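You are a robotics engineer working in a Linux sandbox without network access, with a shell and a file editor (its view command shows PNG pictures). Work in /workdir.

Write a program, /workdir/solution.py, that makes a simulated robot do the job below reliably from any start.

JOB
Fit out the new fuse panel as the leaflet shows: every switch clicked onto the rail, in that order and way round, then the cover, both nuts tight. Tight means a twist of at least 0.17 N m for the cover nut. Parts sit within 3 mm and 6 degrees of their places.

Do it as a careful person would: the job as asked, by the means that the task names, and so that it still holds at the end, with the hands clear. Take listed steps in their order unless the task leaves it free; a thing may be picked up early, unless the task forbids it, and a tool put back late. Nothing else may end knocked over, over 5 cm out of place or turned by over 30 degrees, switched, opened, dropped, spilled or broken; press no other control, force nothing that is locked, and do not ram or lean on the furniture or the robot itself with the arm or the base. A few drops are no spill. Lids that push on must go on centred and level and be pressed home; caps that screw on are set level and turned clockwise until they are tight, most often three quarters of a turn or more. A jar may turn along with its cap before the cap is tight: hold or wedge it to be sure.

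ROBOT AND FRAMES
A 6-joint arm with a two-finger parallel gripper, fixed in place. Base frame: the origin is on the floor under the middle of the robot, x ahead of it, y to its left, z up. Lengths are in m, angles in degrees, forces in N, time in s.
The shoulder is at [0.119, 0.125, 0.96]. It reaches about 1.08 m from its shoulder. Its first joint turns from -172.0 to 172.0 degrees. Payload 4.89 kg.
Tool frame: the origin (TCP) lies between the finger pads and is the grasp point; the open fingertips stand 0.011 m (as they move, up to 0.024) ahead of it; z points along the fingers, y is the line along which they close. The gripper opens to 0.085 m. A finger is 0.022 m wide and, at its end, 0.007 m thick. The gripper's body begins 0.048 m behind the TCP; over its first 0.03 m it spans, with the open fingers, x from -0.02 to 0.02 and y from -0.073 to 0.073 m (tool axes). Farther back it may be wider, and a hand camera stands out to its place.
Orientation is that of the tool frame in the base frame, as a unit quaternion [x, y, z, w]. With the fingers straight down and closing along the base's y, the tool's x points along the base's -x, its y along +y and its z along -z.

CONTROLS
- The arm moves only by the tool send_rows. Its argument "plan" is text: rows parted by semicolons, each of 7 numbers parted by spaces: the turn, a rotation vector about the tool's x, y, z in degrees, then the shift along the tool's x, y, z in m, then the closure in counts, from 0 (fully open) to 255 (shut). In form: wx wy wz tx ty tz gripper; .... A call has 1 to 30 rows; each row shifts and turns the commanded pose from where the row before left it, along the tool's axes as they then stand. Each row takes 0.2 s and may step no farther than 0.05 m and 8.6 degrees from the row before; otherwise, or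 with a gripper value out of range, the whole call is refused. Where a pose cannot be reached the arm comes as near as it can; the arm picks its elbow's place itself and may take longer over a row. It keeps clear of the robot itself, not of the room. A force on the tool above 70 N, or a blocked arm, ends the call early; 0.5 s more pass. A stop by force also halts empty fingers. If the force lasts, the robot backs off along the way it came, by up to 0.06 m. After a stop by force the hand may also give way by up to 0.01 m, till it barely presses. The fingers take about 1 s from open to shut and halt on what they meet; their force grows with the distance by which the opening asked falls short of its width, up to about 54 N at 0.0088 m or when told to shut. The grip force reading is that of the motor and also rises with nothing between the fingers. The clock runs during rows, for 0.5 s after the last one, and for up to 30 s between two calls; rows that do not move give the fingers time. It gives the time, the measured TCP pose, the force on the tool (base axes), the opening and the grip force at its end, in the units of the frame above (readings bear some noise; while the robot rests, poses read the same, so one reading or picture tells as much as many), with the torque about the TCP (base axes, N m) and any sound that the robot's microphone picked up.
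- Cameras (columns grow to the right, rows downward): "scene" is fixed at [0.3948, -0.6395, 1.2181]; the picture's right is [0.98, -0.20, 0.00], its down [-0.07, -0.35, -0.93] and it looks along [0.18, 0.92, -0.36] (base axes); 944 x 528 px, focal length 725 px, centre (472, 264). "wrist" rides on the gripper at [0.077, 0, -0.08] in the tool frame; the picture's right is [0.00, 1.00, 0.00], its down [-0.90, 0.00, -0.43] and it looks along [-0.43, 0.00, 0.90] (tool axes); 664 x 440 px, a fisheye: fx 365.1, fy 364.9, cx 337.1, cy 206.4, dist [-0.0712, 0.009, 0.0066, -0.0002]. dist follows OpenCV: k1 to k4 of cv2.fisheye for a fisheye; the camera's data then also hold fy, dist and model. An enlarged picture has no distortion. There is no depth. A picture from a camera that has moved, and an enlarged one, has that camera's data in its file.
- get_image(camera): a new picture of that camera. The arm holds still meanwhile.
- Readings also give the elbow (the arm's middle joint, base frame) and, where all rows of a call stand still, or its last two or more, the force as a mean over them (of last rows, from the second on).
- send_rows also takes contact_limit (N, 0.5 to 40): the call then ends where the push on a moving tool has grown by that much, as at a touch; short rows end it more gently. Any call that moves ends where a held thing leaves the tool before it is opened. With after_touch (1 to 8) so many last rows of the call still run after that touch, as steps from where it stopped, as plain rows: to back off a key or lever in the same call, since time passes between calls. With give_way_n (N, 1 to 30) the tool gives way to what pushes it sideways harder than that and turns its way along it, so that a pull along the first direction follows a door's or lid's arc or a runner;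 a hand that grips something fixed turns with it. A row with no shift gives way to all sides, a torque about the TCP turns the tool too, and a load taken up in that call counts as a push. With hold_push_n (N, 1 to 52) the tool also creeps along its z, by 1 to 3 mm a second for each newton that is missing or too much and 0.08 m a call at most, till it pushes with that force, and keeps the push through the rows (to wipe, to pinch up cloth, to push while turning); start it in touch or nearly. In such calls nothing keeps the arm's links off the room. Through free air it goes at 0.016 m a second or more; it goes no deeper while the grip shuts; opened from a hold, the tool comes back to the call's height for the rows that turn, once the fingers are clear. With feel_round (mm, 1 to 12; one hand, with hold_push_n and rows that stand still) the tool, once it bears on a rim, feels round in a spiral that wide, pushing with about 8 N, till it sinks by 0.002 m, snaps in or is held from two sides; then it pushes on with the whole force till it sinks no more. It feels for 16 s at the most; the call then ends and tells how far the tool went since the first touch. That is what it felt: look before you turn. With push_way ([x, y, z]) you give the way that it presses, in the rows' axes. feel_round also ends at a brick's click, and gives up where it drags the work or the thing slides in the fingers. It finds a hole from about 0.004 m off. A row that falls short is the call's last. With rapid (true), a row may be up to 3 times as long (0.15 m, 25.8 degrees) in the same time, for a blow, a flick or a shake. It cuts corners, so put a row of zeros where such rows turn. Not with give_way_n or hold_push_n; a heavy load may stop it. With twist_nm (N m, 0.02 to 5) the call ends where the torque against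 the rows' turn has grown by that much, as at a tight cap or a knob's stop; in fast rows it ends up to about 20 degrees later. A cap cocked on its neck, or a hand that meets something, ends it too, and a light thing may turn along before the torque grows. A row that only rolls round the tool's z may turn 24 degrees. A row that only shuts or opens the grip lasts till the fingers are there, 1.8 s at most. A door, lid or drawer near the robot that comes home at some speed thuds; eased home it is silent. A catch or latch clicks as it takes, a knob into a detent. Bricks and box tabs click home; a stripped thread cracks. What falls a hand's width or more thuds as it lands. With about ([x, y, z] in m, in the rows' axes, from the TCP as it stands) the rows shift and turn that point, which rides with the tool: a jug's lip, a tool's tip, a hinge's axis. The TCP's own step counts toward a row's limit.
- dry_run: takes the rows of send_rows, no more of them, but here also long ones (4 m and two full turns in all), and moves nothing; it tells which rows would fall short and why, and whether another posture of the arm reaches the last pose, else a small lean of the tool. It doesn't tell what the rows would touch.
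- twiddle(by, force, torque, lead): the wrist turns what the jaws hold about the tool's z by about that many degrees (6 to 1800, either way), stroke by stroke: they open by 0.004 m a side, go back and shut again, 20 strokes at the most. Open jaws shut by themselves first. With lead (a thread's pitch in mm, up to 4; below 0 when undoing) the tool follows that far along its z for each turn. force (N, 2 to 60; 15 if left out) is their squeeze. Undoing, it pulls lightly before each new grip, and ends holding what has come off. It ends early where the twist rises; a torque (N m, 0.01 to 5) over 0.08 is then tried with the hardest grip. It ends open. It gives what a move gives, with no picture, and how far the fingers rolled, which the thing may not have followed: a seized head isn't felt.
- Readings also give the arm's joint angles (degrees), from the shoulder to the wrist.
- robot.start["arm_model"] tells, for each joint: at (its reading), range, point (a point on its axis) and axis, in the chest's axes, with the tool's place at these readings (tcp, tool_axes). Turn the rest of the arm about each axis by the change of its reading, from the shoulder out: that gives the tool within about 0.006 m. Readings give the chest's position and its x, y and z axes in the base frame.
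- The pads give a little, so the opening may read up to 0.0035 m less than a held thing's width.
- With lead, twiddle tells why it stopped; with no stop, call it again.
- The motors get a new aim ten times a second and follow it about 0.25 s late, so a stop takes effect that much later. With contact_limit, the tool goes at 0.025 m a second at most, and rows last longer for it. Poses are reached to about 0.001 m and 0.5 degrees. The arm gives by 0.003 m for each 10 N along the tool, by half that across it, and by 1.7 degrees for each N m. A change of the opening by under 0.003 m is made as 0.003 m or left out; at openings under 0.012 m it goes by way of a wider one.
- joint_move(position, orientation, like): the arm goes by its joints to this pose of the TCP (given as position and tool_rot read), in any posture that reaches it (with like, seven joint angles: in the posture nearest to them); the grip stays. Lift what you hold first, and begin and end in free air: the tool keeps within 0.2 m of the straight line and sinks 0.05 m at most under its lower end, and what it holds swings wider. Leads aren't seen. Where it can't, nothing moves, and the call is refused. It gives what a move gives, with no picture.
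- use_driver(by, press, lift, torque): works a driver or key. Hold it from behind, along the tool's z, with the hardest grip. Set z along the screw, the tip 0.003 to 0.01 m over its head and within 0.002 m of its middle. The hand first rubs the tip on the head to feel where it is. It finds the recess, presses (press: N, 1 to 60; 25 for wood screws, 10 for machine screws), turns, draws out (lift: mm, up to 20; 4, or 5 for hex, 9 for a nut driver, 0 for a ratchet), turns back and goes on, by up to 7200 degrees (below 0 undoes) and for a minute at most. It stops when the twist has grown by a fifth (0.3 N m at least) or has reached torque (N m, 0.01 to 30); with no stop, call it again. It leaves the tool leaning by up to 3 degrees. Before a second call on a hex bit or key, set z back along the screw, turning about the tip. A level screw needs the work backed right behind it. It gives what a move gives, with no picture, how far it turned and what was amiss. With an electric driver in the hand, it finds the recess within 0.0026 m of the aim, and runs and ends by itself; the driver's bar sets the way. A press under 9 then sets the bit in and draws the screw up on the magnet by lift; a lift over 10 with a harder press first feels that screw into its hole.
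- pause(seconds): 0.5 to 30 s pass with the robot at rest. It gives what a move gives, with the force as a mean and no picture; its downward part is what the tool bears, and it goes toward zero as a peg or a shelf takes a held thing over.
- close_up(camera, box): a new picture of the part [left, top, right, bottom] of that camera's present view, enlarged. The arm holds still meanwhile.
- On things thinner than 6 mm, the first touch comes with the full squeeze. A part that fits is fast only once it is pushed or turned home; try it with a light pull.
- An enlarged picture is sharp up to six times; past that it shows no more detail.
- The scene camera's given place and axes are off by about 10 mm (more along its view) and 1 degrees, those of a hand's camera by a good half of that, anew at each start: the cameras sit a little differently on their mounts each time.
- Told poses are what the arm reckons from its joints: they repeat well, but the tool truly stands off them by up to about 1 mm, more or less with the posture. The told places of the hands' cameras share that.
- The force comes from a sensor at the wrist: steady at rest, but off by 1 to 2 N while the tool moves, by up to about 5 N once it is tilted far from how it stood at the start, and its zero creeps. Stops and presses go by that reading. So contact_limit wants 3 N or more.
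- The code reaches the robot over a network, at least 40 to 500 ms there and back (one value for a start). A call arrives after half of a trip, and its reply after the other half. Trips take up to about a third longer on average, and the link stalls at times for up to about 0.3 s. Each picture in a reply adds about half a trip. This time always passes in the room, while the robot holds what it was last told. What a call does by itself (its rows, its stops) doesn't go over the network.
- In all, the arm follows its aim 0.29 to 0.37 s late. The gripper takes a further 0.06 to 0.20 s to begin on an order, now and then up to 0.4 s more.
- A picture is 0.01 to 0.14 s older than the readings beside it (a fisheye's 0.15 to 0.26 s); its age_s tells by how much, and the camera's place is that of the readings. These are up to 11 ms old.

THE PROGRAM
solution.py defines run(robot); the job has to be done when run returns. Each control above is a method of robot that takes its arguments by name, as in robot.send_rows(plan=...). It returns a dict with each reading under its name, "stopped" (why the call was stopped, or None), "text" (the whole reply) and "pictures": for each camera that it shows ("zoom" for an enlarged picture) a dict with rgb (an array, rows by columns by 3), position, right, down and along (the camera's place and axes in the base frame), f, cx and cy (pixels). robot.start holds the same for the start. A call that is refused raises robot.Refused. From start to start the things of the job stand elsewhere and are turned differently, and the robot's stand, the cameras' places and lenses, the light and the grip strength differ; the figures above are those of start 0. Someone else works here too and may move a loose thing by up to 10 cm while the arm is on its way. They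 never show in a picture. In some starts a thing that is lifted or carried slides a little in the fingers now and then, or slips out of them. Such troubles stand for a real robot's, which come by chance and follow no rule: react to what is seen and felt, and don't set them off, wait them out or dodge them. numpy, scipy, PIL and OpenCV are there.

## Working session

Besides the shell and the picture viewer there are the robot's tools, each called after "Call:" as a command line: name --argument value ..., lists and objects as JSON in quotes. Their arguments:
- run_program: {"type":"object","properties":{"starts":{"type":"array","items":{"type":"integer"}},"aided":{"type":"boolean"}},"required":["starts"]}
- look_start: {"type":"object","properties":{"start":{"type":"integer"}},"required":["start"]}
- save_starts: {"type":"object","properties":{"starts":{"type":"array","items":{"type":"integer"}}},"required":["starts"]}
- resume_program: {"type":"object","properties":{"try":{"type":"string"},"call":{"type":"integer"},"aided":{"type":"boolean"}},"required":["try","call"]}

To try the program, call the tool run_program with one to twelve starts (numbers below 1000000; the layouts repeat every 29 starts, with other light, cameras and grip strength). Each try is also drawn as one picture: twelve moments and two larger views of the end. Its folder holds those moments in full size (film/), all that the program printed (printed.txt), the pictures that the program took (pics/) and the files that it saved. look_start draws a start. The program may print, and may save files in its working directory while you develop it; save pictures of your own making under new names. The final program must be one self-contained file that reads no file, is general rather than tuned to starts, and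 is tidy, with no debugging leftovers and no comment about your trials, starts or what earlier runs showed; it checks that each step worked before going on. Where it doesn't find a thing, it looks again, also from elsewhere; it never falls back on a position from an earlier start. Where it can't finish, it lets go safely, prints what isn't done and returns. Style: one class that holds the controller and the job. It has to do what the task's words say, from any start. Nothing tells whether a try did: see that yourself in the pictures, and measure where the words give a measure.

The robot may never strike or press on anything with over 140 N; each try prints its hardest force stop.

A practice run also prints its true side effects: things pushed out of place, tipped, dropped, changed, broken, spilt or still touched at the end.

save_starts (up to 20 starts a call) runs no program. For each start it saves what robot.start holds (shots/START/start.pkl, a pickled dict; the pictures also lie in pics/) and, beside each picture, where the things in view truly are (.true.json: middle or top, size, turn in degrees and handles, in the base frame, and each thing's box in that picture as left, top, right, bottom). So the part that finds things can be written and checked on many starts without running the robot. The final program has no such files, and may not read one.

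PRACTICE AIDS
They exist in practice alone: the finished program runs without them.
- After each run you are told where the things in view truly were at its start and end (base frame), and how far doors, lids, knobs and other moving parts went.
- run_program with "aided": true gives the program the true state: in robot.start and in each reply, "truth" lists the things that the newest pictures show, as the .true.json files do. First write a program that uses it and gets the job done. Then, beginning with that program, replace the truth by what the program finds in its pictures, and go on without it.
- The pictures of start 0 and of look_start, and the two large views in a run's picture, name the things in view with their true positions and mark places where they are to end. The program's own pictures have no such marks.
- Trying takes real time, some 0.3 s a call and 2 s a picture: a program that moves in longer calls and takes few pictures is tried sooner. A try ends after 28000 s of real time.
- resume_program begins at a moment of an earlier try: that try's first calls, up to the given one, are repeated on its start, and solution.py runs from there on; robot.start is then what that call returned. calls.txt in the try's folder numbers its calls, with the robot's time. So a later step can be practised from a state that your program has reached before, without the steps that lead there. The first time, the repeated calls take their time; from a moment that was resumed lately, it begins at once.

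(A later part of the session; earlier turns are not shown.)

```bash
cd /workdir && cat harness.py && cat solution.py
```

```text
# development wrapper: logs to log.txt in the run folder, saves views and state snapshots
import glob,pickle,time,traceback,builtins,copy,os,json
for _f in sorted(glob.glob('/workdir/src/[a-d]_*.py')): exec(compile(open(_f).read(),_f,'exec'))
np.set_printoptions(precision=2,suppress=True,linewidth=200)
LOG=open('log.txt','a',buffering=1)
def log(*a): builtins.print(*a,file=LOG)
def print(*a): builtins.print(*a); log('PRINT',*a)
_fit=fit
FITLOG=[False]; QUIET=[0]; FITS=open('fits.pkl','ab')
def fit(thing,pose,views,slack,*a,**k):
    r=_fit(thing,pose,views,slack,*a,**k)
    if FITLOG[0] and r[2]:
        nm={id(BREAKER):'brk',id(DOUBLE):'dbl',id(NUT):'nut',id(COVER):'cov',id(LEAFLET):'leaf'}.get(id(thing),'box')
        pickle.dump(dict(n=views[0].n,nm=nm,thing=thing if nm=='box' else None,pose=pose,slack=slack,a=a,k=k,r=r,by=FITLOG[0]),FITS); FITS.flush()
        log('      fit',nm,'sup %.2f n %d'%r[1:],unscrew(inv(pose)@r[0]))
    return r
class Counter:
    def __init__(s,r): s.r=r; s.n=0; s.start=r.start; s.Refused=r.Refused; s.open_from=None
    def __getattr__(s,k):
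        f=getattr(s.r,k)
        def g(**kw):
            s.n+=1
            if s.open_from is not None and k=='send_rows':
                rows=kw['plan'].split('; '); i,c=s.open_from
                kw['plan']='; '.join(r if j<len(rows)-i else r.rsplit(' ',1)[0]+' %d'%c for j,r in enumerate(rows))
            return f(**kw)
        return g
def packed(views): return [SimpleNamespace(**{**vars(v),'rgb':cv2.imencode('.png',v.rgb.astype('u1'))[1]}) for v in views]
class Dev(PanelFitter):
    drops={}        # step name -> where to open the fingers on the carry to the box: 'box', 'any'
    def __init__(s,robot):
        PanelFitter.__init__(s,Counter(robot)); s.stock=0; s.step=None
        s.rng=np.random.default_rng(int(os.getcwd().split('start')[-1].split('_')[0])+1000*int(os.getcwd().split('/')[-1][:3]))
    def rel(s,T): return T if s.box is None else inv(s.box)@T
    def state(s): return {k:v for k,v in vars(s).items() if k not in('robot','reply','drops','rng')}
    def inject(s,poses):
        how=s.drops.pop(s.step)
        P=np.array([s.rel(p)[:3,3] for p in poses]); ok=np.flatnonzero((abs(P[:,0])<190)&(abs(P[:,1])<100) if how=='box' else np.ones(len(P),bool))
        ok=ok[np.r_[True,norm(np.diff(P[ok],axis=0),axis=1)>8]]
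        i=max(int(s.rng.choice(ok)),1); part=s.held; grip=s.grip
        log('INJECT',s.step,P[i].round())
        if i>25: PanelFitter.send(s,poses[:i-25]); poses=poses[i-25:]; i=25
        s.held=None; s.robot.open_from=(len(poses[:i+3])-i+1,int(255*(1-(grip.width+14)/85)))
        try: PanelFitter.send(s,poses[:i+3])
        finally: s.robot.open_from=None
        s.held=part; PanelFitter.send(s,[s.aim]*2)
    def send(s,poses,**k):
        if s.held and s.step in s.drops and len(poses)>6 and not k and abs(s.rel(poses[-1])[0,3])<150 and abs(s.rel(poses[-1])[1,3])<70 and norm((poses[0]-poses[-1])[:2,3])>50: s.inject(poses)
        try: return PanelFitter.send(s,poses,**k)
        finally:
            r=s.reply; T=s.rel(s.tool); R=np.eye(3) if s.box is None else s.box[:3,:3]
            if not QUIET[0] or r['stopped'] or 'out of reach' in r['text']: log('  #%d t%.0f'%(s.robot.n,r['time']),len(poses),k or '',T[:3,3].round(1),'lag',((s.tool[:3,3]-s.aim[:3,3])@R).round(1),unscrew(s.tool@inv(s.aim))[3:]@R,'F',(s.force@R).round(1),'w%.1f'%s.opening,r.get('heard',''),(r['stopped'] or '')[:50],'SHORT' if 'out of reach' in r['text'] else '','M%.2f'%r['moment'][2] if 'twist_nm' in k else '')
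    def picture(s):
        v=PanelFitter.picture(s); v.n=s.robot.n; v.tool=s.tool
        pickle.dump(packed([v])[0],open('view%d.pkl'%v.n,'wb'))
        return v
    def look_from(s,poses):
        QUIET[0]+=1
        try: return PanelFitter.look_from(s,poses)
        finally: QUIET[0]-=1
    def look_about(s,spot):
        views=PanelFitter.look_about(s,spot)
        pickle.dump(([v.n for v in views],s.state(),spot),open('about%d.pkl'%s.robot.n,'wb')); log('ABOUT #%d'%s.robot.n,len(views),place(inv(s.box),spot).round())
        return views
    def snapshot(s,tag): pickle.dump(s.state(),open('state_%s_%d.pkl'%(tag,s.robot.n),'wb'))
    def restore(s,path):
        path=glob.glob(path)[0]; d=pickle.load(open(path,'rb')); vars(s).update(d); s.robot.n=int(path[:-4].split('_')[-1])
        for p in s.loose+s.fitted: p.shape=shape_of(p.kind)
    def attempt(s,name,step):
        s.step=name
        if name in s.skip: return True
        s.snapshot(name.replace(' ','-')); log('STEP #%d'%s.robot.n,name)
        return PanelFitter.attempt(s,name,step)
    skip=()
    def adopt(s,guesses,views,least):
        n=len(s.loose); t=time.time(); PanelFitter.adopt(s,guesses,views,least)
        log('   adopt %.0fs'%(time.time()-t),[(p.kind,s.rel(p.pose)[:3,3].round().tolist(),*([] if s.lies_flat(p) else [p.pose[2,:3].round(2).tolist()])) for p in s.loose[n:]])
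    def inspect(s,part,view):
        k=part.kind; before=part.pose
        r=PanelFitter.inspect(s,part,view)
        log('   inspect',r,k,part.kind,{a:round(float(b),2) for a,b in label_misfits(part.shape,part.pose,[view],s.world(part)).items()},'print %.0f %.0f'%(print_contrast(part.pose,view),print_contrast(part.pose@part.shape.twin,view)))
        pickle.dump(dict(n=view.n,pose=part.pose,kind=part.kind,others=s.world(part)),open('inspect.pkl','ab'))
        return r
    def take_stock(s,views):
        t=time.time(); s.stock+=1
        pickle.dump(([v.n for v in views],s.state()),open('stock%d.pkl'%s.stock,'wb'))
        PanelFitter.take_stock(s,views)
        log('STOCK %.1fs'%(time.time()-t),'mount',unscrew(s.mount),'box',s.box[:3,3],'missing',s.missing())
def _wrap(name,fits=False,snap=False):
    base=getattr(PanelFitter,name)
    def f(s,*a,**k):
        if snap: s.snapshot(name)
        log(name.upper(),'#%d'%s.robot.n,*[getattr(x,'kind',x) for x in a if isinstance(x,(int,str)) or hasattr(x,'kind')]); t=time.time()
        old=FITLOG[0]; FITLOG[0]=fits and name
        try: r=base(s,*a,**k)
        finally: FITLOG[0]=old
        if name=='plan_move': log('   plan %.1fs'%(time.time()-t),*(('width',r[0].width,'grip',unscrew(r[0].tool),'goal',unscrew(s.rel(r[1]))) if r else ['NONE']))
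        if name=='measure_held': log('   slide',unscrew(s.in_hand@s.grip.tool),r)
        if name=='in_place': log('   in place',r)
        return r
    setattr(Dev,name,f)
_wrap('recover',snap=True)
for n in('reach','grasp','set_down','plan_move','press_home','let_go'): _wrap(n)
for n in('confirm','sight','measure_held','in_place'): _wrap(n,fits=True)
exec(open('/workdir/harness.py').read())
def run(robot):
    d=Dev(robot)
    d.drops={'switch 1 (red)':'box','switch 3 (grey)':'box','switch 6 (blue)':'box','switch 9 (yellow)':'box','the cover':'any','starting the left nut':'box'}
    d.run()
```

```bash
cd /workdir && sed -n 312,485p src/d_job.py
```

```text
    def take_stock(self, views):
        """Finds all loose parts anew, looking from more places as long as any is missing."""
        self.loose = []
        self.search_table(views)
        for spot in self.falls:
            self.search_about(spot)
        for _ in range(2):
            if self.missing():
                self.search_table(self.survey())
        for x, y in product((-130, 130), (-100, 100)):
            if self.missing() and self.falls:
                self.search_about(place(self.box, [x, y, 0]))
        if not self.missing() and all(map(self.lies_flat, self.loose)):
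            self.falls = []
        spots = corners(self.world())[:, None, :2].astype(np.float32)
        self.outline = cv2.convexHull(np.concatenate([self.outline, spots]))
        self.in_doubt = False

    def lies_flat(self, part):
        lowest = corners(part.pose @ part.shape.blocks)[:, 2].min()
        return np.abs(part.pose[2, :3]).max() > 0.9995 and lowest < self.table + 1.5

    def confirm(self, part, slack=4.0):
        """Measures a loose part in a new picture, and makes sure that its neighbours haven't moved."""
        view = self.picture()
        near = [other for other in self.loose
                if other is not part and norm((other.pose - part.pose)[:2, 3]) < 220]
        for other in [part] + near:
            spin = 0 if other.shape is NUT and abs(other.pose[2, 2]) > 0.9 else min(1, 60 / other.shape.radius)
            pose, support, count = fit(other.shape, other.pose, [view], [slack, slack, 0.4, 0, 0, spin * slack],
                                       self.world(other), grain=0.35)
            share, least = (0.1, 0.42) if other is part else (0.3, 0.33)
            if count > share * len(other.shape.points):
                if support < least:
                    raise RuntimeError(f'the {other.kind} part is not where it was')
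                if other is part:
                    part.pose = shift(z=part.pose[2, 3] - pose[2, 3]) @ pose
        return view

    def inspect(self, part, view):
        """Checks an upright part's kind and way round from close by; returns whether both held."""
        kind, others, poses = part.kind, self.world(part), (part.pose, part.pose @ part.shape.twin)
        if kind in ORDER:
            as_thought, reverse = (print_contrast(pose, view) for pose in poses)
        else:
            as_thought, reverse = (fit(part.shape, pose, [view], [1, 1, 0, 0, 0, 0], others)[1] for pose in poses)
        part.pose = poses[int(reverse > as_thought)]
        misfits = label_misfits(part.shape, part.pose, [view], others)
        part.misfits = {name: part.misfits[name] + 4 * misfit for name, misfit in misfits.items()}
        self.share_out_kinds()
        return part.kind == kind and as_thought >= reverse

    def measure_held(self, view):
        """Updates how the held part sits in the fingers; returns whether the picture showed it."""
        pads = self.tool @ shift(z=fingertip(self.opening) - 8)
        spin = {'nut': 0, 'cover': 0.5}.get(self.held.kind, 0.6)
        near, far = (fit(self.held.shape, self.tool @ self.in_hand, [view], slack, self.world(), pads)
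                     for slack in ([0.6, 0.6, 0.6, 0.6, 1, spin], [7, 1, 7, 1, 12, spin]))
        pose, support, _ = far if far[1] > near[1] + 0.04 else near
        if support > 0.48:
            self.in_hand = inv(self.tool) @ pose
        return support > 0.48

    def held_well(self):
        """Whether the held part still sits so in the fingers that it can be fitted."""
        tips = place(inv(self.in_hand), [(x, 0, fingertip(self.opening)) for x in (-11, 11)])
        (x, _, z), slope = tips.mean(0), abs(tips[0, 2] - tips[1, 2])
        if self.held.shape is NUT:
            return slope < 1.5 and abs(self.in_hand[0, 3]) < 4 and 3 < z < 11
        if self.held.shape is COVER:
            return slope < 3 and z < 14
        return slope < 3 and z < NOSE_TOP - 10 and x - 11 > -self.held.shape.half - 0.3

    def sight(self):
        """Measures the held part and returns the box's pose, both from one picture."""
        view = self.picture()
        if not (self.measure_held(view) and self.held_well()):
            raise RuntimeError(f'the {self.held.kind} part has shifted in the fingers')
        panel = joined([BOX] + [part.shape for part in self.fitted],
                       [np.eye(4)] + [inv(self.box) @ part.pose for part in self.fitted])
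        carried = self.tool @ self.in_hand
        box, support, count = fit(panel, self.box, [view], [1, 1, 0.7, 0.15, 0.15, 0.2],
                                  grown(carried @ self.held.shape.blocks, 1), shift(*carried[:3, 3]))
        return box if support > 0.4 and count > 60 else self.box

    def in_place(self, part):
        """Whether a picture, or else a closer look from all sides, shows a part where it belongs."""
        def shown_by(views):
            pose, support, _ = fit(part.shape, part.pose, views, [1.5, 1.5, 2, 1, 1, 1], self.world(part))
            error = unscrew(inv(part.pose) @ pose)
            return support > 0.42 and np.abs(error).max() < 2.2

        return shown_by([self.picture()]) or shown_by(self.look_about(part.pose[:3, 3]))

    # ------------------------------------------------------------ planning

    def merit(self, pose, grip, world):
        """How well the hand gets at a thing at this pose with this grip; None if it can't."""
        tool = pose @ grip.tool
        if tool[2, 2] > -0.5 or corners(tool @ hand_blocks(grip.width))[:, 2].min() < self.table + 1.4:
            return None
        arms = [posture(p) for p in (tool, tool @ shift(z=-APPROACH), shift(z=40) @ tool)]
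        if not all(arms) or max(abs(arm.roll) for arm in arms) > ROLL_LIMIT - 3:
            return None
        stretch = max(arm.stretch for arm in arms)
        hand = np.concatenate([tool @ hand_blocks(grip.opening, APPROACH), arms[0].links, arms[1].links])
        gap = clearance(hand, world, 12)
        if gap < 1.5 or stretch > 798:
            return None
        between = place(tool, [(x, y, 18) for x in (0, 15) for y in (-10, 10)])
        blind = hidden(between, (tool @ CAMERA)[:3, 3], world).mean()
        failures = sum(norm((tool - miss)[:3] * [60, 60, 60, 1]) < 25 for miss in self.misses)
        return (grip.merit + gap / 6 - 1 - (1 + tool[2, 2]) - max(stretch - 770, 0) / 50
                - 2 * blind - failures)

    def fitting_options(self, part, pose, world):
        """The (merit, grip) pairs with which a part at this pose can be taken up and fitted."""
        rated = [(self.merit(pose, grip, world), grip) for grip in fitting_grips(part.kind)]
        return [pair for pair in rated if pair[0] is not None]

    def free_places(self, part, near, rotations, world):
        """Poses on clear table for a part, turned in these ways, the nearest first."""
        spots = place(self.box, list(product(range(-600, 601, 35), range(-280, 400, 35), [0])))
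        spots = np.concatenate([[[*near[:2], self.table]], spots])
        for spot in sorted(spots, key=lambda spot: norm(spot - near)):
            if (cv2.pointPolygonTest(self.outline, (spot[0], spot[1]), True) < 35
                    or clearance(shift(*spot) @ block(-9, 9, -9, 9, 0, 30)[None], world) < 18):
                continue
            for rotation, yaw in product(rotations, range(0, 360, 30)):
                pose = shift(*spot) @ turn(z=yaw) @ resting(part.shape, rotation)
                if clearance(pose @ part.shape.blocks, world, 20) > 16:
                    yield pose

    def moves(self, part, pose, steps, cramped=False, keep_clear=NOTHING):
        """Yields (merit, grip, new pose): first moves of so many that end in a fitting grip."""
        world = self.world(part)
        rotations = ([UPRIGHT] if steps == 1 else [SIDE, inv(SIDE)] if not cramped
                     else [SIDE, inv(SIDE), END, inv(END), UPRIGHT])
        picks = []
        if part is self.held and pose is part.pose:
            picks = [(0, SimpleNamespace(**{**vars(self.grip), 'tool': inv(self.in_hand)}))]
        for group in () if picks else moving_grips(part.kind, cramped):
            if min((rotation @ group[0].tool)[2, 2] for rotation in rotations) < -0.5:
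                rated = ((self.merit(pose, grip, world), grip) for grip in group)
                picks += islice((pair for pair in rated if pair[0] is not None), 1)
        picks = sorted(picks, key=lambda pair: -pair[0])[:14]
        middle, taken = place(pose, part.shape.middle), np.concatenate([world, keep_clear])
        for goal in self.free_places(part, middle, rotations, taken) if picks else ():
            rated = [(pick, self.merit(goal, grip, world), grip) for pick, grip in picks]
            rated = [(pick + put, grip) for pick, put, grip in rated if put is not None]
            if not rated:
                continue
            then = (self.fitting_options(part, goal, world) if steps == 1
                    else list(islice(self.moves(part, goal, 1), 1)))
            if then:
                merit, grip = max(rated, key=lambda pair: pair[0])
                change = unscrew(inv(pose) @ goal)
                effort = norm(change[:3]) / 300 + norm(change[3:]) / 200
                yield merit + max(option[0] for option in then) - effort, grip, goal

    def plan_move(self, part, keep_clear=NOTHING):
        """A grip and a new pose that bring a part nearer to being fitted; None if there are none."""
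        plans = []
        for cramped, (steps, count) in product((False, True), ((1, 40), (2, 8))):
            if not plans or (not cramped and max(plan[0] for plan in plans) < -2.5):
                plans += [(merit - 1.5 * steps, grip, goal) for merit, grip, goal in
                          islice(self.moves(part, part.pose, steps, cramped, keep_clear), count)]
        return max(plans, key=lambda plan: plan[0])[1:] if plans else None

    def next_move(self, kind):
        """The part to take up next, the grip, and where to set it down (None: it is to be fitted)."""
        wanted = [part for part in self.loose if part.kind == kind]
        askew = sorted((part for part in self.loose if not self.lies_flat(part)),
```

```bash
cd /workdir && cat src/c_vision.py
```

```text
# ---------------------------------------------------------------- vision

NOTHING = np.zeros((0, 4, 4))


def make_view(picture, hand):
    """A pinhole picture with its camera's pose and the blocks of the hand in front of it."""
    told = shift(*np.array(picture['position']) * 1000)
    axes = np.c_[picture['right'], picture['down'], picture['along']]
    told[:3, :3] = Rotation.from_matrix(axes).as_matrix()
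    lens = np.array([[picture['f'], 0, picture['cx'] - 0.5], [0, picture['f'], picture['cy'] - 0.5],
                     [0, 0, 1]])
    return SimpleNamespace(rgb=np.asarray(picture['rgb'], np.float32), told=told, pose=told,
                           lens=lens, hand=hand)


def project(view, points):
    ray = place(inv(view.pose), points) @ view.lens.T
    return (ray[..., :2] / np.maximum(ray[..., 2:], 1e-3)).astype(np.float32)


def sample(view, points):
    """The colours at an array of points (rows, columns, 3)."""
    return cv2.remap(view.rgb, project(view, points), None, cv2.INTER_LINEAR,
                     borderMode=cv2.BORDER_REPLICATE)


def in_sight(view, points, blocks):
    pixels = project(view, points)
    seen = ((pixels > 3) & (pixels < np.array(view.rgb.shape[1::-1]) - 4)).all(1)
    seen[seen] = ~hidden(points[seen], view.pose[:3, 3], np.concatenate([blocks, view.hand]))
    return seen


def edge_candidates(view, thing, pose, reach, others):
    """For each edge point in sight, the strongest edges that the picture shows to either side."""
    points, tangents = place(pose, thing.points), thing.tangents @ pose[:3, :3].T
    rays = points - view.pose[:3, 3]
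    normals = np.cross(rays / norm(rays, axis=1, keepdims=True), tangents)
    use = in_sight(view, points, np.concatenate([pose @ thing.blocks, others]))
    use &= norm(normals, axis=1) > 0.35
    if use.sum() < 8:
        return None
    points, tangents, normals = points[use], tangents[use], normals[use]
    normals /= norm(normals, axis=1, keepdims=True)
    pixel = np.median(rays[use] @ view.pose[:3, 2]) / view.lens[0, 0]
    blur = max(0.7 * pixel, 0.15, reach / 45)
    across = np.arange(-int(reach / blur * 1.5) - 4, int(reach / blur * 1.5) + 5) * blur / 1.5
    strip = points[:, None] + across[:, None] * normals[:, None]
    profile = np.mean([sample(view, strip + t * max(pixel, 0.3) * tangents[:, None])
                       for t in (-1.5, -0.5, 0.5, 1.5)], 0)
    step = norm(gaussian_filter1d(profile, 1.5, axis=1, order=1), axis=2) * 2.6
    dip = gaussian_filter1d(profile.mean(2), max(1.5, 0.5 / blur), axis=1)
    dip = np.maximum(gaussian_filter1d(profile.mean(2), 4 + 1.5 / blur, axis=1) - dip, 0) * 2
    contrast = np.where(thing.is_line[use, None], dip, step)
    before, here, after = contrast[:, :-2], contrast[:, 1:-1], contrast[:, 2:]
    peak = np.where((here > before) & (here >= after), here, 0)
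    fine = (before - after) / np.minimum(2 * (before - 2 * here + after), -1e-6)
    best = np.argsort(-peak, axis=1)[:, :7]
    strength = np.take_along_axis(peak, best, 1)
    offsets = np.take_along_axis(across[1:-1] + fine.clip(-1, 1) * blur / 1.5, best, 1)
    faint = np.clip(np.take_along_axis(profile.mean(2)[:, 1:-1], best, 1) / 8, 5, 14)
    weights = strength ** 2 / (strength ** 2 + faint ** 2)
    return points, normals, offsets, weights, np.full(len(points), pixel)


def fit(thing, pose, views, slack, others=NOTHING, frame=None, grain=0.25):
    """Moves a shape, by about slack (three shifts, three turns, in the frame), onto its edges.

    Returns the pose, the share of the edge points in sight that the pictures bear out, and
    their number. grain is how closely the edges are expected to agree.
    """
    frame = shift(*place(pose, thing.middle)) if frame is None else frame
    slack = np.maximum(slack, 1e-3)
    wide = 1.5 * (slack[:3].max() + np.radians(slack[3:].max()) * thing.radius)
    total, support, count = np.zeros(6), 0.0, 0
    for first, reach in ((True, wide), (False, min(wide, 2.5)), (False, 0)):
        found = [edge_candidates(view, thing, pose, reach + 3 * grain + 1, others) for view in views]
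        if not any(found):
            return pose, 0.0, 0
        points, normals, offsets, weights, pixels = map(np.concatenate, zip(*filter(None, found)))
        normals = normals @ frame[:3, :3]
        rows = np.c_[normals, np.radians(np.cross(place(inv(frame), points), normals))]
        tight = np.maximum(0.8 * pixels, grain)[:, None]

        def agreement(moves, width, every=1):
            miss = offsets[::every] - (moves @ rows[::every].T)[..., None]
            return weights[::every] * np.maximum(1 - (miss / (2.5 * width[::every])) ** 2, 0) ** 2

        def settle(move, widths):
            for width in widths:
                votes = agreement(move, np.maximum(tight, width))
                aims = (votes * offsets).sum(1) / (votes.sum(1) + 1e-9)
                pull = rows.T * votes.max(1) / np.maximum(tight[:, 0], width) ** 2 / 4
                move = np.linalg.solve(pull @ rows + np.diag(slack ** -2.0),
                                       pull @ aims - total / slack ** 2)
            return move

        starts, coarse = np.zeros((1, 6)), reach / 9
        if first:
            tries = np.random.default_rng(0).uniform(-1.2, 1.2, (1500, 6)) * slack
            merit = agreement(tries, np.maximum(tight, coarse), len(rows) // 200 + 1).max(2).mean(1)
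            starts = np.r_[starts, tries[np.argsort(-merit)[:6]]]
        moves = np.array([settle(start, coarse * np.array([1, 1, 0.7, 0.5, 0.3, 0.2, 0, 0]))
                          for start in starts])
        merit = agreement(moves, tight).max(2).mean(1)
        best = np.argmax(merit - 0.004 * (((total + moves) / slack) ** 2).sum(1))
        pose = frame @ screw(moves[best]) @ inv(frame) @ pose
        total, support, count = total + moves[best], merit[best], len(rows)
    return pose, support, count


def open_sight(view, blocks):
    """A picture that is 1 where neither the hand nor the blocks stand in the way, else 0."""
    rows, columns = view.rgb.shape[:2]
    u, v = np.meshgrid(np.arange(3, columns, 8), np.arange(3, rows, 8))
    far = place(view.pose, np.c_[u.ravel(), v.ravel(), np.ones(u.size)] @ inv(view.lens).T * 3000)
    clear = ~hidden(far, view.pose[:3, 3], np.concatenate([blocks, view.hand]))
    clear = cv2.erode(clear.reshape(u.shape).astype(np.float32), np.ones((3, 3)), borderValue=0)
    return cv2.resize(clear, (columns, rows), interpolation=cv2.INTER_NEAREST)


def make_scan(frame, size, cell, top=0):
    """A level grid, centred in the frame, on which to seek things that rest up to top above it.

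    Its edges(level) are to tell, from 0 to 1000, how clear an edge there is in each of eight
    directions and each cell, over the grid's whole depth from that level up.
    """
    corner = frame @ shift(-size[0] / 2, -size[1] / 2)
    return SimpleNamespace(frame=corner @ np.diag([cell, cell, cell, 1]), cell=cell, edges=None,
                           shape=(int(top / cell) + 1, int(size[1] / cell), int(size[0] / cell)))


def view_scan(views, frame, size, cell, hiding=NOTHING):
    """A scan of the edges that the views show, where the hiding blocks aren't in their way."""
    scan, layers = make_scan(frame, size, cell), []
    for view in views:
        pixel = (view.pose[2, 3] - frame[2, 3]) / view.lens[0, 0]
        image = np.log(cv2.GaussianBlur(view.rgb, (0, 0), 0.35 * cell / pixel) + 25)
        layers.append((image, open_sight(view, hiding)))

    @cache
    def edges(level):
        total, seen = np.zeros((8, *scan.shape[1:]), np.float32), 0.25
        for view, pair in zip(views, layers):
            plane = view.lens @ (inv(view.pose) @ scan.frame @ shift(z=level))[:3, [0, 1, 3]]
            image, clear = (cv2.warpPerspective(layer, plane, scan.shape[:0:-1], flags=cv2.INTER_LINEAR
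                                                | cv2.WARP_INVERSE_MAP) for layer in pair)
            dx, dy = cv2.Scharr(image, -1, 1, 0) / 16, cv2.Scharr(image, -1, 0, 1) / 16
            cos, sin, power = (cv2.transform(a * b, np.ones((1, 3)) / 3) for a, b in
                               ((dx + dy, dx - dy), (2 * dx, dy), (np.hypot(dx, dy),) * 2))
            for k, angle in enumerate(np.arange(8, dtype=np.float32) * np.pi / 4):
                along = cos * np.cos(angle) + sin * np.sin(angle)
                total[k] += np.maximum(-2 * along - power, 0) / (power + 0.02) * clear
            seen = seen + clear
        cross = cv2.getStructuringElement(cv2.MORPH_CROSS, (3, 3))
        return np.array([cv2.dilate(layer, cross).ravel() for layer in 1000 * total / seen], np.uint16)

    scan.edges = edges
    return scan


def edge_cloud(views, heights):
    """Rows of x, y, z and heading for the edge points, at these heights, that the views agree on."""
    soft = [SimpleNamespace(**{**vars(view), 'rgb': np.log(cv2.GaussianBlur(view.rgb, (0, 0), 1.2) + 25)})
            for view in views]
    cloud = [np.zeros((0, 4))]
    for view in soft:
        dx, dy = (cv2.Scharr(view.rgb, -1, *order) for order in ((1, 0), (0, 1)))
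        edges = cv2.Canny(np.int16(1000 * dx), np.int16(1000 * dy), 300, 600, L2gradient=True)
        v, u = (index[::4][:30000] for index in np.nonzero(edges * open_sight(view, NOTHING)))
        if not len(u):
            continue
        channel = np.hypot(dx[v, u], dy[v, u]).argmax(1)
        across = np.c_[dx[v, u, channel], dy[v, u, channel], np.zeros(len(u))]
        across /= norm(across, axis=1, keepdims=True)
        eye, back = view.pose[:3, 3], view.pose[:3, :3] @ inv(view.lens)
        rays = (np.c_[u, v, np.ones(len(u))][:, None] + np.arange(-6, 7, 2)[:, None] * across[:, None]) @ back.T
        rays /= rays[..., 2:]

        def profiles(other, height):
            colours = sample(other, eye + rays * (height - eye[2]))
            return (colours - colours.mean(1, keepdims=True)).reshape(len(u), -1)

        own, votes = profiles(view, 0), np.zeros((len(heights), len(u)))
        for (k, height), other in product(enumerate(heights), soft):
            if other is not view:
                seen = profiles(other, height)
                votes[k] += np.maximum(2 * (own * seen).sum(1) / (own ** 2 + seen ** 2).sum(1), 0) ** 4
        points = eye + rays[:, 3] * (heights[votes.argmax(0)] - eye[2])[:, None]
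        along = np.cross(np.cross(rays[:, 3], np.cross(across, [0, 0, 1]) @ back.T), [0, 0, 1])
        cloud.append(np.c_[points, heading(along.T)][votes.max(0) > (len(views) - 1) / 3])
    return np.concatenate(cloud)


def cloud_scan(cloud, frame, size, cell, top):
    """A scan of the edges in a cloud of edge points."""
    scan = make_scan(frame, size, cell, top)
    cells = np.c_[(cloud[:, 3] / 22.5 + 0.5) % 8, place(inv(scan.frame), cloud[:, :3])[:, ::-1] + 0.5]
    bins = [np.arange(count + 1) for count in (8, scan.shape[0] + int(260 / cell), *scan.shape[1:])]
    density = gaussian_filter(np.histogramdd(cells, bins)[0].astype(np.float32), (0.6, 0.7, 0.7, 0.7),
                              mode=('wrap', 'constant', 'constant', 'constant'))
    maps = np.uint16(1000 * density / (density + 0.045 * cell))
    scan.edges = lambda level: maps[:, level:level + scan.shape[0]].reshape(8, -1)
    return scan


def sweep(thing, rest, scan, count, turn_range=360):
    """The likeliest poses in the scan, with scores, for a shape that rests so, by its upper edges."""
    points, tangents = place(rest, thing.points), thing.tangents @ rest[:3, :3].T
    upper = (np.abs(tangents[:, 2]) < 0.75) & ~thing.is_line
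    for x, y in product((-1500, 1500), repeat=2):
        upper &= ~hidden(points, np.array([x, y, 10000.0]), rest @ thing.blocks)
    chosen = np.flatnonzero(upper)[np.linspace(0, upper.sum() - 1, 64).astype(int)]
    points, headings = points[chosen] / scan.cell, heading(tangents[chosen].T)
    stacks = [scan.edges(max(round(level), 0)) for level in points[:, 2]]
    reach = int(norm(points[:, :2], axis=1).max()) + 2
    margin = reach * (scan.shape[2] + 1)
    size = np.prod(scan.shape) - 2 * margin
    best, best_yaw = np.zeros(size, np.uint16), np.zeros(size, np.float32)
    for yaw in np.arange(0, turn_range, np.degrees(1.8 / reach)):
        offsets = np.round(place(turn(z=yaw), points)).astype(int) @ [1, scan.shape[2], 0] + margin
        score = np.zeros(size, np.uint16)
        for stack, k, at in zip(stacks, np.round((headings + yaw) / 22.5).astype(int) % 8, offsets):
            score += stack[k, at:at + size]
        best_yaw[score > best] = yaw
        np.maximum(best, score, out=best)
    best, best_yaw = (np.pad(values, margin).reshape(scan.shape) for values in (best, best_yaw))
    found, apart = [], int(12 / scan.cell)
    for _ in range(count):
        k, j, i = np.unravel_index(best.argmax(), scan.shape)
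        pose = scan.frame @ shift(i, j, k) @ np.diag([1 / scan.cell] * 3 + [1])
        found.append((best[k, j, i] / 64000, pose @ turn(z=best_yaw[k, j, i]) @ rest))
        best[:, max(j - apart, 0):j + apart + 1, max(i - apart, 0):i + apart + 1] = 0
    return found


def mount_and_box(sightings, box):
    """The camera's error on its mount and the box's pose, from (view, box as it sees it) pairs."""
    def unpack(x):
        return screw(x[:6]), shift(*x[6:9]) @ turn(z=x[9])

    def misses(x):
        mount, guess = unpack(x)
        middle = shift(*BOX.middle)
        errors = [unscrew(inv(guess @ middle) @ view.told @ mount @ inv(view.pose) @ seen @ middle)
                  for view, seen in sightings]
        return np.r_[(np.array(errors) / [0.5, 0.5, 0.5, 0.15, 0.15, 0.08]).ravel(),
                     x[:6] / [8, 8, 15, 1, 1, 1]]

    result = least_squares(misses, np.r_[np.zeros(6), box[:3, 3], heading(box[:3, 0])],
                           loss='soft_l1')
    return *unpack(result.x), np.median(np.abs(result.fun))


def colour_at(thing, pose, spots, views, others):
    """The median colour of these spots of a shape in each view that shows enough of them."""
    points, colours = place(pose, spots), []
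    for view in views:
        seen = in_sight(view, points, np.concatenate([pose @ thing.blocks, others]))
        colours.append(np.median(sample(view, points[None, seen])[0], 0) if seen.sum() > 5
                       else np.full(3, np.nan))
    return np.array(colours)


def is_brass(pose, views, others):
    """Whether what looks like a nut at this pose has a nut's colour."""
    spots = [(radius * np.cos(a), radius * np.sin(a), z) for a in np.arange(12) * np.pi / 6
             for radius, z in ((7.5, -0.2), (12.1, 6), (12.1, 11), (7.5, 14.2))]
    red, _, blue = colour_at(NUT, pose, spots, views, others).T
    return ((red - blue) > 0.38 * red).any()


def label_misfits(thing, pose, views, others):
    """How far a part's label is in colour from each kind of its shape; all 0 if it isn't seen."""
    if thing is NUT or thing is COVER:
        return {'nut' if thing is NUT else 'cover': 0.0}
    across = np.linspace(2.5 - thing.half, thing.half - 2.5, 5)
    label = (list(product(across, (-20, 0, 11, 13, 15, 17, 19, 20), [NOSE_TOP + 0.3]))
             + list(product(across, (-17.8, -11.2), (72, 75)))
             + list(product(across, (-15.5, -13.5), [LEVER_TOP + 0.3])))
    body = (list(product(across, (-39, -26, 26, 39), [SHOULDER_TOP + 0.3])) if pose[2, 2] > 0.7 else
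            list(product((-thing.half, thing.half), np.linspace(-35, 35, 5), (15, 35)))
            + list(product(across, (-41.5, 41.5), (15, 35))))
    shares = np.log((colour_at(thing, pose, label, views, others) + 1)
                    / (colour_at(thing, pose, body, views, others) + 1))
    shares = shares[np.isfinite(shares).all(1)]
    return {kind: np.std(np.median(shares, 0) - np.log(colour)) if len(shares) else 0.0
            for kind, colour in LABELS.items() if shape_of(kind) is thing}


def print_contrast(pose, view):
    """How much a switch's label varies where the print should be, opposite the lever."""
    spots = np.stack(np.meshgrid(np.linspace(-4.5, 4.5, 30), np.linspace(4, 8, 8), [NOSE_TOP]), -1)
    return sample(view, place(pose, spots[:, :, 0])).mean(2).std(1).mean()
```

```bash
cd /workdir && cat src/a_geom.py src/b_shapes.py
```

```text
"""Fits out the fuse panel: ten switches onto the rail, the cover, two nuts.

Lengths are in mm, angles in degrees, forces in N. A pose is a 4 x 4 matrix in the base frame.
A block is the matrix that maps the cube [-1, 1]^3 onto a box; solids are stacks of blocks.
"""
from functools import cache, partial
from itertools import islice, product
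from types import SimpleNamespace

import cv2
import numpy as np
from numpy.linalg import inv, norm
from scipy.ndimage import gaussian_filter, gaussian_filter1d
from scipy.optimize import least_squares, linear_sum_assignment
from scipy.spatial.transform import Rotation


# ---------------------------------------------------------------- geometry

def shift(x=0.0, y=0.0, z=0.0):
    pose = np.eye(4)
    pose[:3, 3] = x, y, z
    return pose


def turn(x=0.0, y=0.0, z=0.0):
    """The pose of a rotation vector."""
    pose = np.eye(4)
    pose[:3, :3] = cv2.Rodrigues(np.radians([x, y, z]))[0]
    return pose


def screw(six):
    """The pose of a shift and a rotation vector."""
    return shift(*six[:3]) @ turn(*six[3:])


def unscrew(pose):
    return np.r_[pose[:3, 3], Rotation.from_matrix(pose[:3, :3]).as_rotvec(degrees=True)]


def place(pose, points):
    return np.asarray(points, float) @ pose[:3, :3].T + pose[:3, 3]


def heading(vector):
    return np.degrees(np.arctan2(vector[1], vector[0]))


def wrap(angle):
    return (angle + 180) % 360 - 180


def block(x0, x1, y0, y1, z0, z1):
    size = np.abs([x1 - x0, y1 - y0, z1 - z0, 2]) / 2
    return shift((x0 + x1) / 2, (y0 + y1) / 2, (z0 + z1) / 2) @ np.diag(size)


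def beam(start, end, side, radius):
    """The block round a link from start to end; side is a unit vector across it."""
    along = (end - start) / norm(end - start)
    box = shift(*(start + end) / 2)
    box[:3, :3] = np.c_[along * (norm(end - start) / 2 + radius), side * radius,
                        np.cross(along, side) * radius]
    return box


def grown(blocks, margin):
    blocks = blocks.copy()
    blocks[:, :3, :3] *= 1 + margin / norm(blocks[:, :3, :3], axis=1, keepdims=True)
    return blocks


def corners(blocks):
    cube = np.array(list(product((-1, 1), (-1, 1), (-1, 1), (1,))), float)
    return (cube @ blocks.transpose(0, 2, 1))[..., :3].reshape(-1, 3)


def clearance(these, those, enough=60.0):
    """The smallest gap between two solids, by separating axes; below zero where they overlap."""
    extent = [np.abs(solid[:, :3, :3]).sum(2) for solid in (these, those)]
    apart = np.abs(these[:, None, :3, 3] - those[None, :, :3, 3]) - extent[0][:, None] - extent[1]
    i, j = np.nonzero(apart.max(2) < enough)
    if not len(i):
        return enough
    a, b = these[i, :3, :3], those[j, :3, :3]
    ua, ub = a.transpose(0, 2, 1), b.transpose(0, 2, 1)
    axes = np.concatenate([ua, ub, np.cross(ua[:, :, None], ub[:, None]).reshape(-1, 9, 3)], 1)
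    axes /= norm(axes, axis=2, keepdims=True) + 1e-9
    between = np.abs(axes @ (these[i, :3, 3] - those[j, :3, 3])[..., None])[..., 0]
    gap = between - np.abs(axes @ a).sum(2) - np.abs(axes @ b).sum(2)
    gap[norm(axes, axis=2) < 0.5] = -np.inf
    return min(enough, gap.max(1).min())


def inside(points, blocks):
    """Which points lie in one of the blocks."""
    within = np.zeros(len(points), bool)
    for back in inv(blocks):
        within |= (np.abs(place(back, points)) < 1).all(1)
    return within


def hidden(points, eye, blocks, skin=0.25):
    """Which points the blocks hide from the eye; a point on a block's own edge isn't hidden."""
    if not len(blocks):
        return np.zeros(len(points), bool)
    back = inv(blocks)
    limit = (1 - skin / norm(blocks[:, :3, :3], axis=1))[:, None]
    start = points @ back[:, :3, :3].transpose(0, 2, 1) + back[:, None, :3, 3]
    way = (back[:, :3, :3] @ eye + back[:, :3, 3])[:, None] - start + 1e-12
    a, b = (-limit - start) / way, (limit - start) / way
    enter, leave = np.minimum(a, b).max(2), np.maximum(a, b).min(2)
    return (np.minimum(leave, 1) > np.maximum(enter, 0)).any(0)


# ---------------------------------------------------------------- the robot

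DOWN = turn(y=180)                                   # fingers down, closing along y
CAMERA = shift(77, 0, -80) @ turn(y=-25.4) @ turn(z=90)
SHOULDER = np.array([60.0, 0.0, 960.0])
UPPER_ARM, FOREARM, WRIST_SIDE, WRIST_AHEAD, HAND_LENGTH = 425.0, 392.2, 133.5, 100.0, 242.0
ROLL_LIMIT = 171.0
WIDEST = 85.0
APPROACH = 60.0                                      # the straight way in to a grip


def fingertip(opening):
    """How far the fingertips stand ahead of the TCP."""
    return np.interp(opening, (0, 28, 40, 52, 64, 75, 85), (24, 23.7, 22.6, 20.7, 18, 14.8, 11))


@cache
def hand_blocks(opening, way_in=0.0):
    """The hand, camera last; with way_in, all that it sweeps as it comes in from that far."""
    half, tip, wide = opening / 2, fingertip(opening), 64 + opening / 7
    spans = [(-width, width, side * (half + inner), side * (half + outer), tip - far, tip - near)
             for side in (-1, 1) for width, inner, outer, far, near in
             ((11, 0, 7, 38, 0), (8, 0, 14, 38, 5), (15, 0, 21, 46, 29), (18, -8, 34, 66, 42))]
    spans += [(-20, 20, -wide, wide, -100, -48), (-39, 39, -39, 39, -300, -98),
              (-57, -30, -20, 20, -128, -83), (38, 103, -16, 16, -130, -82)]
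    return np.array([block(*span[:4], span[4] - way_in, span[5]) for span in spans])


def posture(tool):
    """The last joint's angle and the links' blocks for a tool pose; None if it is out of reach."""
    wrist = tool[:3, 3] - HAND_LENGTH * tool[:3, 2] - SHOULDER
    if norm(wrist[:2]) < 2 * WRIST_SIDE:
        return None
    pan = np.arctan2(wrist[1], wrist[0]) - np.arcsin(WRIST_SIDE / norm(wrist[:2]))
    out, side = np.array([np.cos(pan), np.sin(pan), 0]), np.array([-np.sin(pan), np.cos(pan), 0])
    ahead = np.cross(tool[:3, 2], side)
    if norm(ahead) < 0.35:
        return None
    ahead /= norm(ahead)
    knee = wrist - WRIST_AHEAD * ahead
    end = knee - WRIST_SIDE * side
    if not 250 < norm(end) < 803 or ahead @ out < 0.2:
        return None
    roll = np.degrees(np.arctan2(tool[:3, 0] @ np.cross(ahead, tool[:3, 2]), -tool[:3, 0] @ ahead))
    if abs(roll) > ROLL_LIMIT + 2:
        return None
    rise = np.arctan2(end[2], end @ out) + np.arccos(
        (UPPER_ARM ** 2 + end @ end - FOREARM ** 2) / (2 * UPPER_ARM * norm(end)))
    if pan > np.radians(30) and rise > np.radians(103):     # the elbow would meet the body
        return None
    elbow = UPPER_ARM * (np.cos(rise) * out + [0, 0, np.sin(rise)])
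    links = [beam(elbow, end, side, 58), beam(end, knee, ahead, 45), beam(knee, wrist, side, 42)]
    return SimpleNamespace(roll=roll, stretch=norm(end), links=shift(*SHOULDER) @ np.array(links))


def roll_of(tool):
    """The last joint's angle for a tool pose; infinite if it is out of reach."""
    return getattr(posture(tool), 'roll', np.inf)


def lean_and_yaw(tool):
    """Splits a tool pose into a lean (a level rotation vector) and a yaw of the hanging tool."""
    axis = np.cross([0, 0, -1], tool[:3, 2])
    lean = axis / (norm(axis) + 1e-12) * np.degrees(np.arctan2(norm(axis), -tool[2, 2]))
    return lean, heading((turn(*-lean) @ tool @ DOWN)[:3, 0])


def glide(start, goal, step=45.0):
    """Reachable poses on the straight way to the goal, turning as the last joint allows."""
    (lean0, yaw0), (lean1, yaw1) = lean_and_yaw(start), lean_and_yaw(goal)
    move, short = goal[:3, 3] - start[:3, 3], wrap(yaw1 - yaw0)
    for swing in (short, short - np.copysign(360, short)):
        count = int(max(norm(move) / step, np.hypot(norm(lean1 - lean0), swing) / 7.5)) + 1
        poses = [shift(*start[:3, 3] + t * move) @ turn(*lean0 + t * (lean1 - lean0))
                 @ turn(z=yaw0 + t * swing) @ DOWN for t in np.arange(1, count + 1) / count]
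        arms = [posture(pose) for pose in poses]
        if all(arms):
            rolls = [arm.roll for arm in [posture(start)] + arms if arm]
            if np.abs(np.diff(rolls)).max(initial=0) < 90:
                return poses
    return None


def viewpoint(target, distance, yaw, slant):
    """The tool pose whose camera looks at the target, slant off the vertical."""
    eye = shift(*target) @ turn(z=yaw) @ DOWN @ turn(y=-slant) @ turn(z=90) @ shift(z=-distance)
    return eye @ inv(CAMERA)


# ---------------------------------------------------------------- the things

ORDER = ('red', 'black', 'grey', 'grey', 'blue', 'blue', 'orange', 'green', 'yellow', 'green')
LABELS = {'red': (0.75, 0.30, 0.29), 'black': (0.33, 0.32, 0.31), 'grey': (0.56, 0.57, 0.59),
          'blue': (0.38, 0.51, 0.82), 'orange': (1.06, 0.71, 0.40), 'green': (0.40, 0.66, 0.41),
          'yellow': (1.04, 0.93, 0.44)}  # as shares of the body's white
WIDE = ('red', 'black')                 # the main switch and the earth trip take two ways each
WAY = 18.2                              # pitch along the rail
BOARD, FLOOR, SEAT, RAIL_TOP, STOP_TOP, RIM = 11.0, 16.6, 17.5, 22.6, 44.8, 65.9
STUD_X, STUD_TOP = 135.0, 83.0
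SHOULDER_TOP, NOSE_TOP, LEVER_TOP = 47.0, 69.0, 77.0


def loop(points):
    return list(zip(points, points[1:] + points[:1]))


def rectangle(x0, x1, y0, y1, z):
    return loop([(x0, y0, z), (x1, y0, z), (x1, y1, z), (x0, y1, z)])


def circle(x, y, z, radius, sides=12):
    """Short chords that touch the circle in their middles."""
    angles = np.arange(sides) * 2 * np.pi / sides
    outer = radius / np.cos(np.pi / sides)
    return loop([(x + outer * np.cos(a), y + outer * np.sin(a), z) for a in angles])


def prism(profile, half):
    """The edges of a (y, z) profile drawn out along x."""
    ends = [[(x, y, z) for y, z in profile] for x in (-half, half)]
    return loop(ends[0]) + loop(ends[1]) + list(zip(*ends))


def cylinder(x, y, z0, z1, radius):
    return [shift(x, y) @ turn(z=a) @ block(-0.92 * radius, 0.92 * radius, -0.38 * radius,
                                           0.38 * radius, z0, z1) for a in (0, 45, 90, 135)]


def shape(edges, blocks, spacing, lines=(), twin=turn(z=180)):
    """A thing as points along its edges and thin dark lines, and as a solid.

    twin is the change of pose after which it looks much the same.
    """
    points, tangents, is_line = [], [], []
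    for index, (a, b) in enumerate(np.array(list(edges) + list(lines), float)):
        count = max(1, int(norm(b - a) / spacing))
        points += [a + (b - a) * (i + 0.5) / count for i in range(count)]
        tangents += [(b - a) / norm(b - a)] * count
        is_line += [index >= len(edges)] * count
    blocks = np.array(blocks)
    low, high = corners(blocks).min(0), corners(blocks).max(0)
    return SimpleNamespace(points=np.array(points), tangents=np.array(tangents), blocks=blocks,
                           is_line=np.array(is_line), middle=(low + high) / 2,
                           radius=norm(high - low) / 2, twin=twin)


def joined(things, poses):
    """Several shapes as one, with the middle of the first."""
    whole = SimpleNamespace(**vars(things[0]))
    pairs = list(zip(things, poses))
    whole.points = np.concatenate([place(pose, thing.points) for thing, pose in pairs])
    whole.tangents = np.concatenate([thing.tangents @ pose[:3, :3].T for thing, pose in pairs])
    whole.blocks = np.concatenate([pose @ thing.blocks for thing, pose in pairs])
    whole.is_line = np.concatenate([thing.is_line for thing in things])
    return whole


def switch_shape(ways):
    """Origin under the middle, x along the rail, the lever towards -y."""
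    half = ways * WAY / 2 - 0.27
    body = [(-41.5, 0), (-18, 0), (-18, 5), (18, 5), (18, 0), (41.5, 0), (41.5, SHOULDER_TOP),
            (-41.5, SHOULDER_TOP)]
    nose = [(-22.5, SHOULDER_TOP), (22.5, SHOULDER_TOP), (22.5, NOSE_TOP), (-22.5, NOSE_TOP)]
    lever = [(-17.5, NOSE_TOP), (-11.5, NOSE_TOP), (-11.5, LEVER_TOP), (-17.5, LEVER_TOP)]
    edges = prism(body, half) + prism(nose, half - 0.25) + prism(lever, half - 1.3)
    for x, y in product(WAY * (np.arange(ways) - (ways - 1) / 2), (-32, 32)):
        edges += circle(x, y, SHOULDER_TOP, 3.5, 8)
    blocks = [block(-half, half, -41.5, 41.5, 5, SHOULDER_TOP),
              block(-half, half, -41.5, -18, 0, 6), block(-half, half, 18, 41.5, 0, 6),
              block(0.25 - half, half - 0.25, -22.5, 22.5, SHOULDER_TOP - 1, NOSE_TOP),
              block(1.3 - half, half - 1.3, -17.5, -11.5, NOSE_TOP - 1, LEVER_TOP)]
    switch = shape(edges, blocks, 3.0)
    switch.half = half
    return switch


def box_shape():
    """Origin on the table under the middle, x from the first way to the last."""
    edges = (rectangle(-155, 155, -70, 70, RIM) + rectangle(-152.2, 152.2, -67.2, 67.2, RIM)
             + rectangle(-175, 175, -80, 80, BOARD))
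    blocks = [block(-175, 175, -80, 80, 0, BOARD), block(-155, 155, -70, 70, 1, FLOOR),
              block(-110, 110, -17.2, 17.2, FLOOR - 1, RAIL_TOP)]
    lines = []
    for s in (-1, 1):
        edges += [((-105, 17.2 * s, RAIL_TOP), (105, 17.2 * s, RAIL_TOP))]
        edges += rectangle(109.8 * s, 116.9 * s, -22, 22, STOP_TOP)
        lines += [((WAY * i, 24 * s, FLOOR), (WAY * i, 62 * s, FLOOR)) for i in range(-5, 6)]
        blocks += [block(-155, 155, 67.2 * s, 70 * s, BOARD, RIM),
                   block(152.2 * s, 155 * s, -70, 70, BOARD, RIM),
                   block(109.8 * s, 116.9 * s, -22, 22, FLOOR - 1, STOP_TOP),
                   block(128 * s, 142 * s, -7, 7, FLOOR - 1, RIM),
                   block(132.5 * s, 137.5 * s, -2.5, 2.5, RIM - 1, STUD_TOP)]
    return shape(edges, blocks, 5.0, lines)


def cover_shape():
    """Origin under the middle, the label bar towards +y."""
    edges = (rectangle(-155, 155, -70, 70, 3) + rectangle(-110.2, 110.2, -23.3, 23.3, 3)
             + prism([(39, 3), (53, 3), (53, 19), (39, 19)], 108.5))
    blocks = [block(-108.5, 108.5, 39, 53, 2, 19)]
    for s in (-1, 1):
        edges += circle(STUD_X * s, 0, 3, 3.3)
        blocks += [block(-155, 155, 23.3 * s, 70 * s, 0, 3),
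                   block(110.2 * s, 155 * s, -70, 70, 0, 3)]
    return shape(edges, blocks, 5.0)


def nut_shape():
    """Origin under the middle: a knurled barrel on a narrower foot."""
    edges = (circle(0, 0, 14, 11.07, 36) + circle(0, 0, 2.9, 11.85, 36) + circle(0, 0, 0, 8.8, 24)
             + circle(0, 0, 14, 2.84, 14) + circle(0, 0, 0, 2.84, 14))
    blocks = cylinder(0, 0, 2.9, 14, 11.9) + [turn(z=a) @ block(-6.2, 6.2, -6.2, 6.2, 0, 4) for a in (0, 45)]
    return shape(edges, blocks, 3.0, twin=shift(z=14) @ turn(x=180))


def leaflet_shape():
    """Origin on the table at the middle of the sheet's lower edge; it leans back towards +y."""
    lean = shift(z=6) @ turn(x=60)
    edges = [place(lean, edge) for edge in rectangle(-210, 210, 0, 297, 0)]
    return shape(edges, [lean @ block(-210, 210, 0, 297, -4, 0), block(-210, 210, 1, 193, 0, 5)], 10.0)


BREAKER, DOUBLE = switch_shape(1), switch_shape(2)
BOX, COVER, NUT, LEAFLET = box_shape(), cover_shape(), nut_shape(), leaflet_shape()


def resting(thing, rotation):
    """The pose, so turned, in which a shape rests on z = 0 with its middle over the origin."""
    x, y, _ = place(rotation, thing.middle)
    return shift(-x, -y, -corners(rotation @ thing.blocks)[:, 2].min()) @ rotation


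def tilts(thing, step):
    """All the ways in which a shape may lean after a fall, but for those of its twin."""
    limit = 50 if thing is COVER else 90 if thing is NUT else 180
    rings = [(lean, 1 if thing is NUT else max(1, round(180 * np.sin(np.radians(lean)) / step)))
             for lean in np.linspace(0, limit, round(limit / step) + 1)]
    return [turn(y=lean) @ turn(z=180 * i / count) for lean, count in rings for i in range(count)]


def shape_of(kind):
    return {'nut': NUT, 'cover': COVER}.get(kind, DOUBLE if kind in WIDE else BREAKER)


def slot_of(index):
    """The pose in the box of the switch with this place in the order."""
    ways = [2 if kind in WIDE else 1 for kind in ORDER]
    return shift(WAY * (sum(ways[:index]) + ways[index] / 2 - 6), 0, SEAT)


# ---------------------------------------------------------------- grips

def grip_at(tips, width, merit=0.0, spare=9):
    """A grip with the fingertips at this pose in a thing's frame, opened by spare on the way in."""
    return SimpleNamespace(tool=tips @ shift(z=-fingertip(width)), width=width, opening=width + spare,
                           merit=merit)


def fitting_grips(kind):
    """The grips from straight above in which a thing can be fitted."""
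    if kind == 'nut':
        return [grip_at(shift(z=6) @ turn(z=yaw) @ DOWN, 24) for yaw in range(0, 360, 20)]
    if kind == 'cover':
        return [grip_at(shift(0, 46, 5.5) @ turn(z=yaw) @ DOWN, 14) for yaw in (0, 180)]
    aside = 0 if kind in WIDE else 4.5          # keeps the fingers off the switch to the left
    return [grip_at(shift(aside, 0, SHOULDER_TOP + 1.8) @ turn(z=yaw) @ DOWN, 45, merit)
            for yaw, merit in ((0, 0.5), (180, 0.0))]


@cache
def moving_grips(kind, cramped):
    """Grips for moving a thing: a list for each way of coming at it, the firmest first.

    Those for cramped places open less, and make do with less of the pads, on any side.
    """
    thing = shape_of(kind)
    if kind == 'cover':
        faces = [(shift(x, 46, 11.5), 14, 14, 7.5, 150) for x in ((-80, -40, 0, 40, 80) if cramped else (0,))]
    elif kind == 'nut':
        faces = [(shift(z=8.5) @ turn(z=yaw), 24, 2, 5.5, 25) for yaw in range(0, 180, 30)]
        faces += [(shift(z=7) @ turn(x=90), 14, 8, 8, 100)]
    else:
        faces = [(shift(z=58), 45, thing.half, 11, 130),
                 (shift(z=46) @ turn(z=90), 2 * thing.half, 22, 23, 250)]
        faces += [(shift(0, y, 23.5) @ turn(x=90), 47, thing.half, 9.5, 160) for y in (-32, 32)]
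    if cramped and kind in ORDER:
        faces += [(shift(0, y, 26) @ turn(z=90), 2 * thing.half, 13, 21, 250) for y in (-28, 0, 28)]
    groups = []
    for (frame, width, half_x, half_z, ample), angle in product(faces, range(0, 360, 10)):
        face = np.array(list(product(np.arange(1 - half_x, half_x, 2), [0],
                                     np.arange(1 - half_z, half_z, 2))))
        x, _, z = place(inv(turn(y=angle) @ DOWN), face).T
        options = []
        for depth in range(-10, 15, 2):
            shares = [((4 * ((np.abs(x - side) < 11) & (z < depth)).sum() - abs(side) / 4) / ample, side)
                      for side in range(-18, 19, 3)]
            grips = (grip_at(frame @ turn(y=angle) @ DOWN @ shift(side, 0, depth), width, min(share, 2) - 2,
                             5 if cramped else 9)
                     for share, side in sorted(shares, reverse=True) if share > (0.55 if cramped else 1))
            options += islice((grip for grip in grips if clearance(
                grip.tool @ shift(z=1.3) @ hand_blocks(grip.opening, APPROACH), thing.blocks, 2) > 1.4),
                None if cramped else 1)
        options.sort(key=lambda grip: -grip.merit)
        if options:
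            groups += [options, [SimpleNamespace(**{**vars(grip), 'tool': grip.tool @ turn(z=180)})
                                 for grip in options]]
    return groups
```

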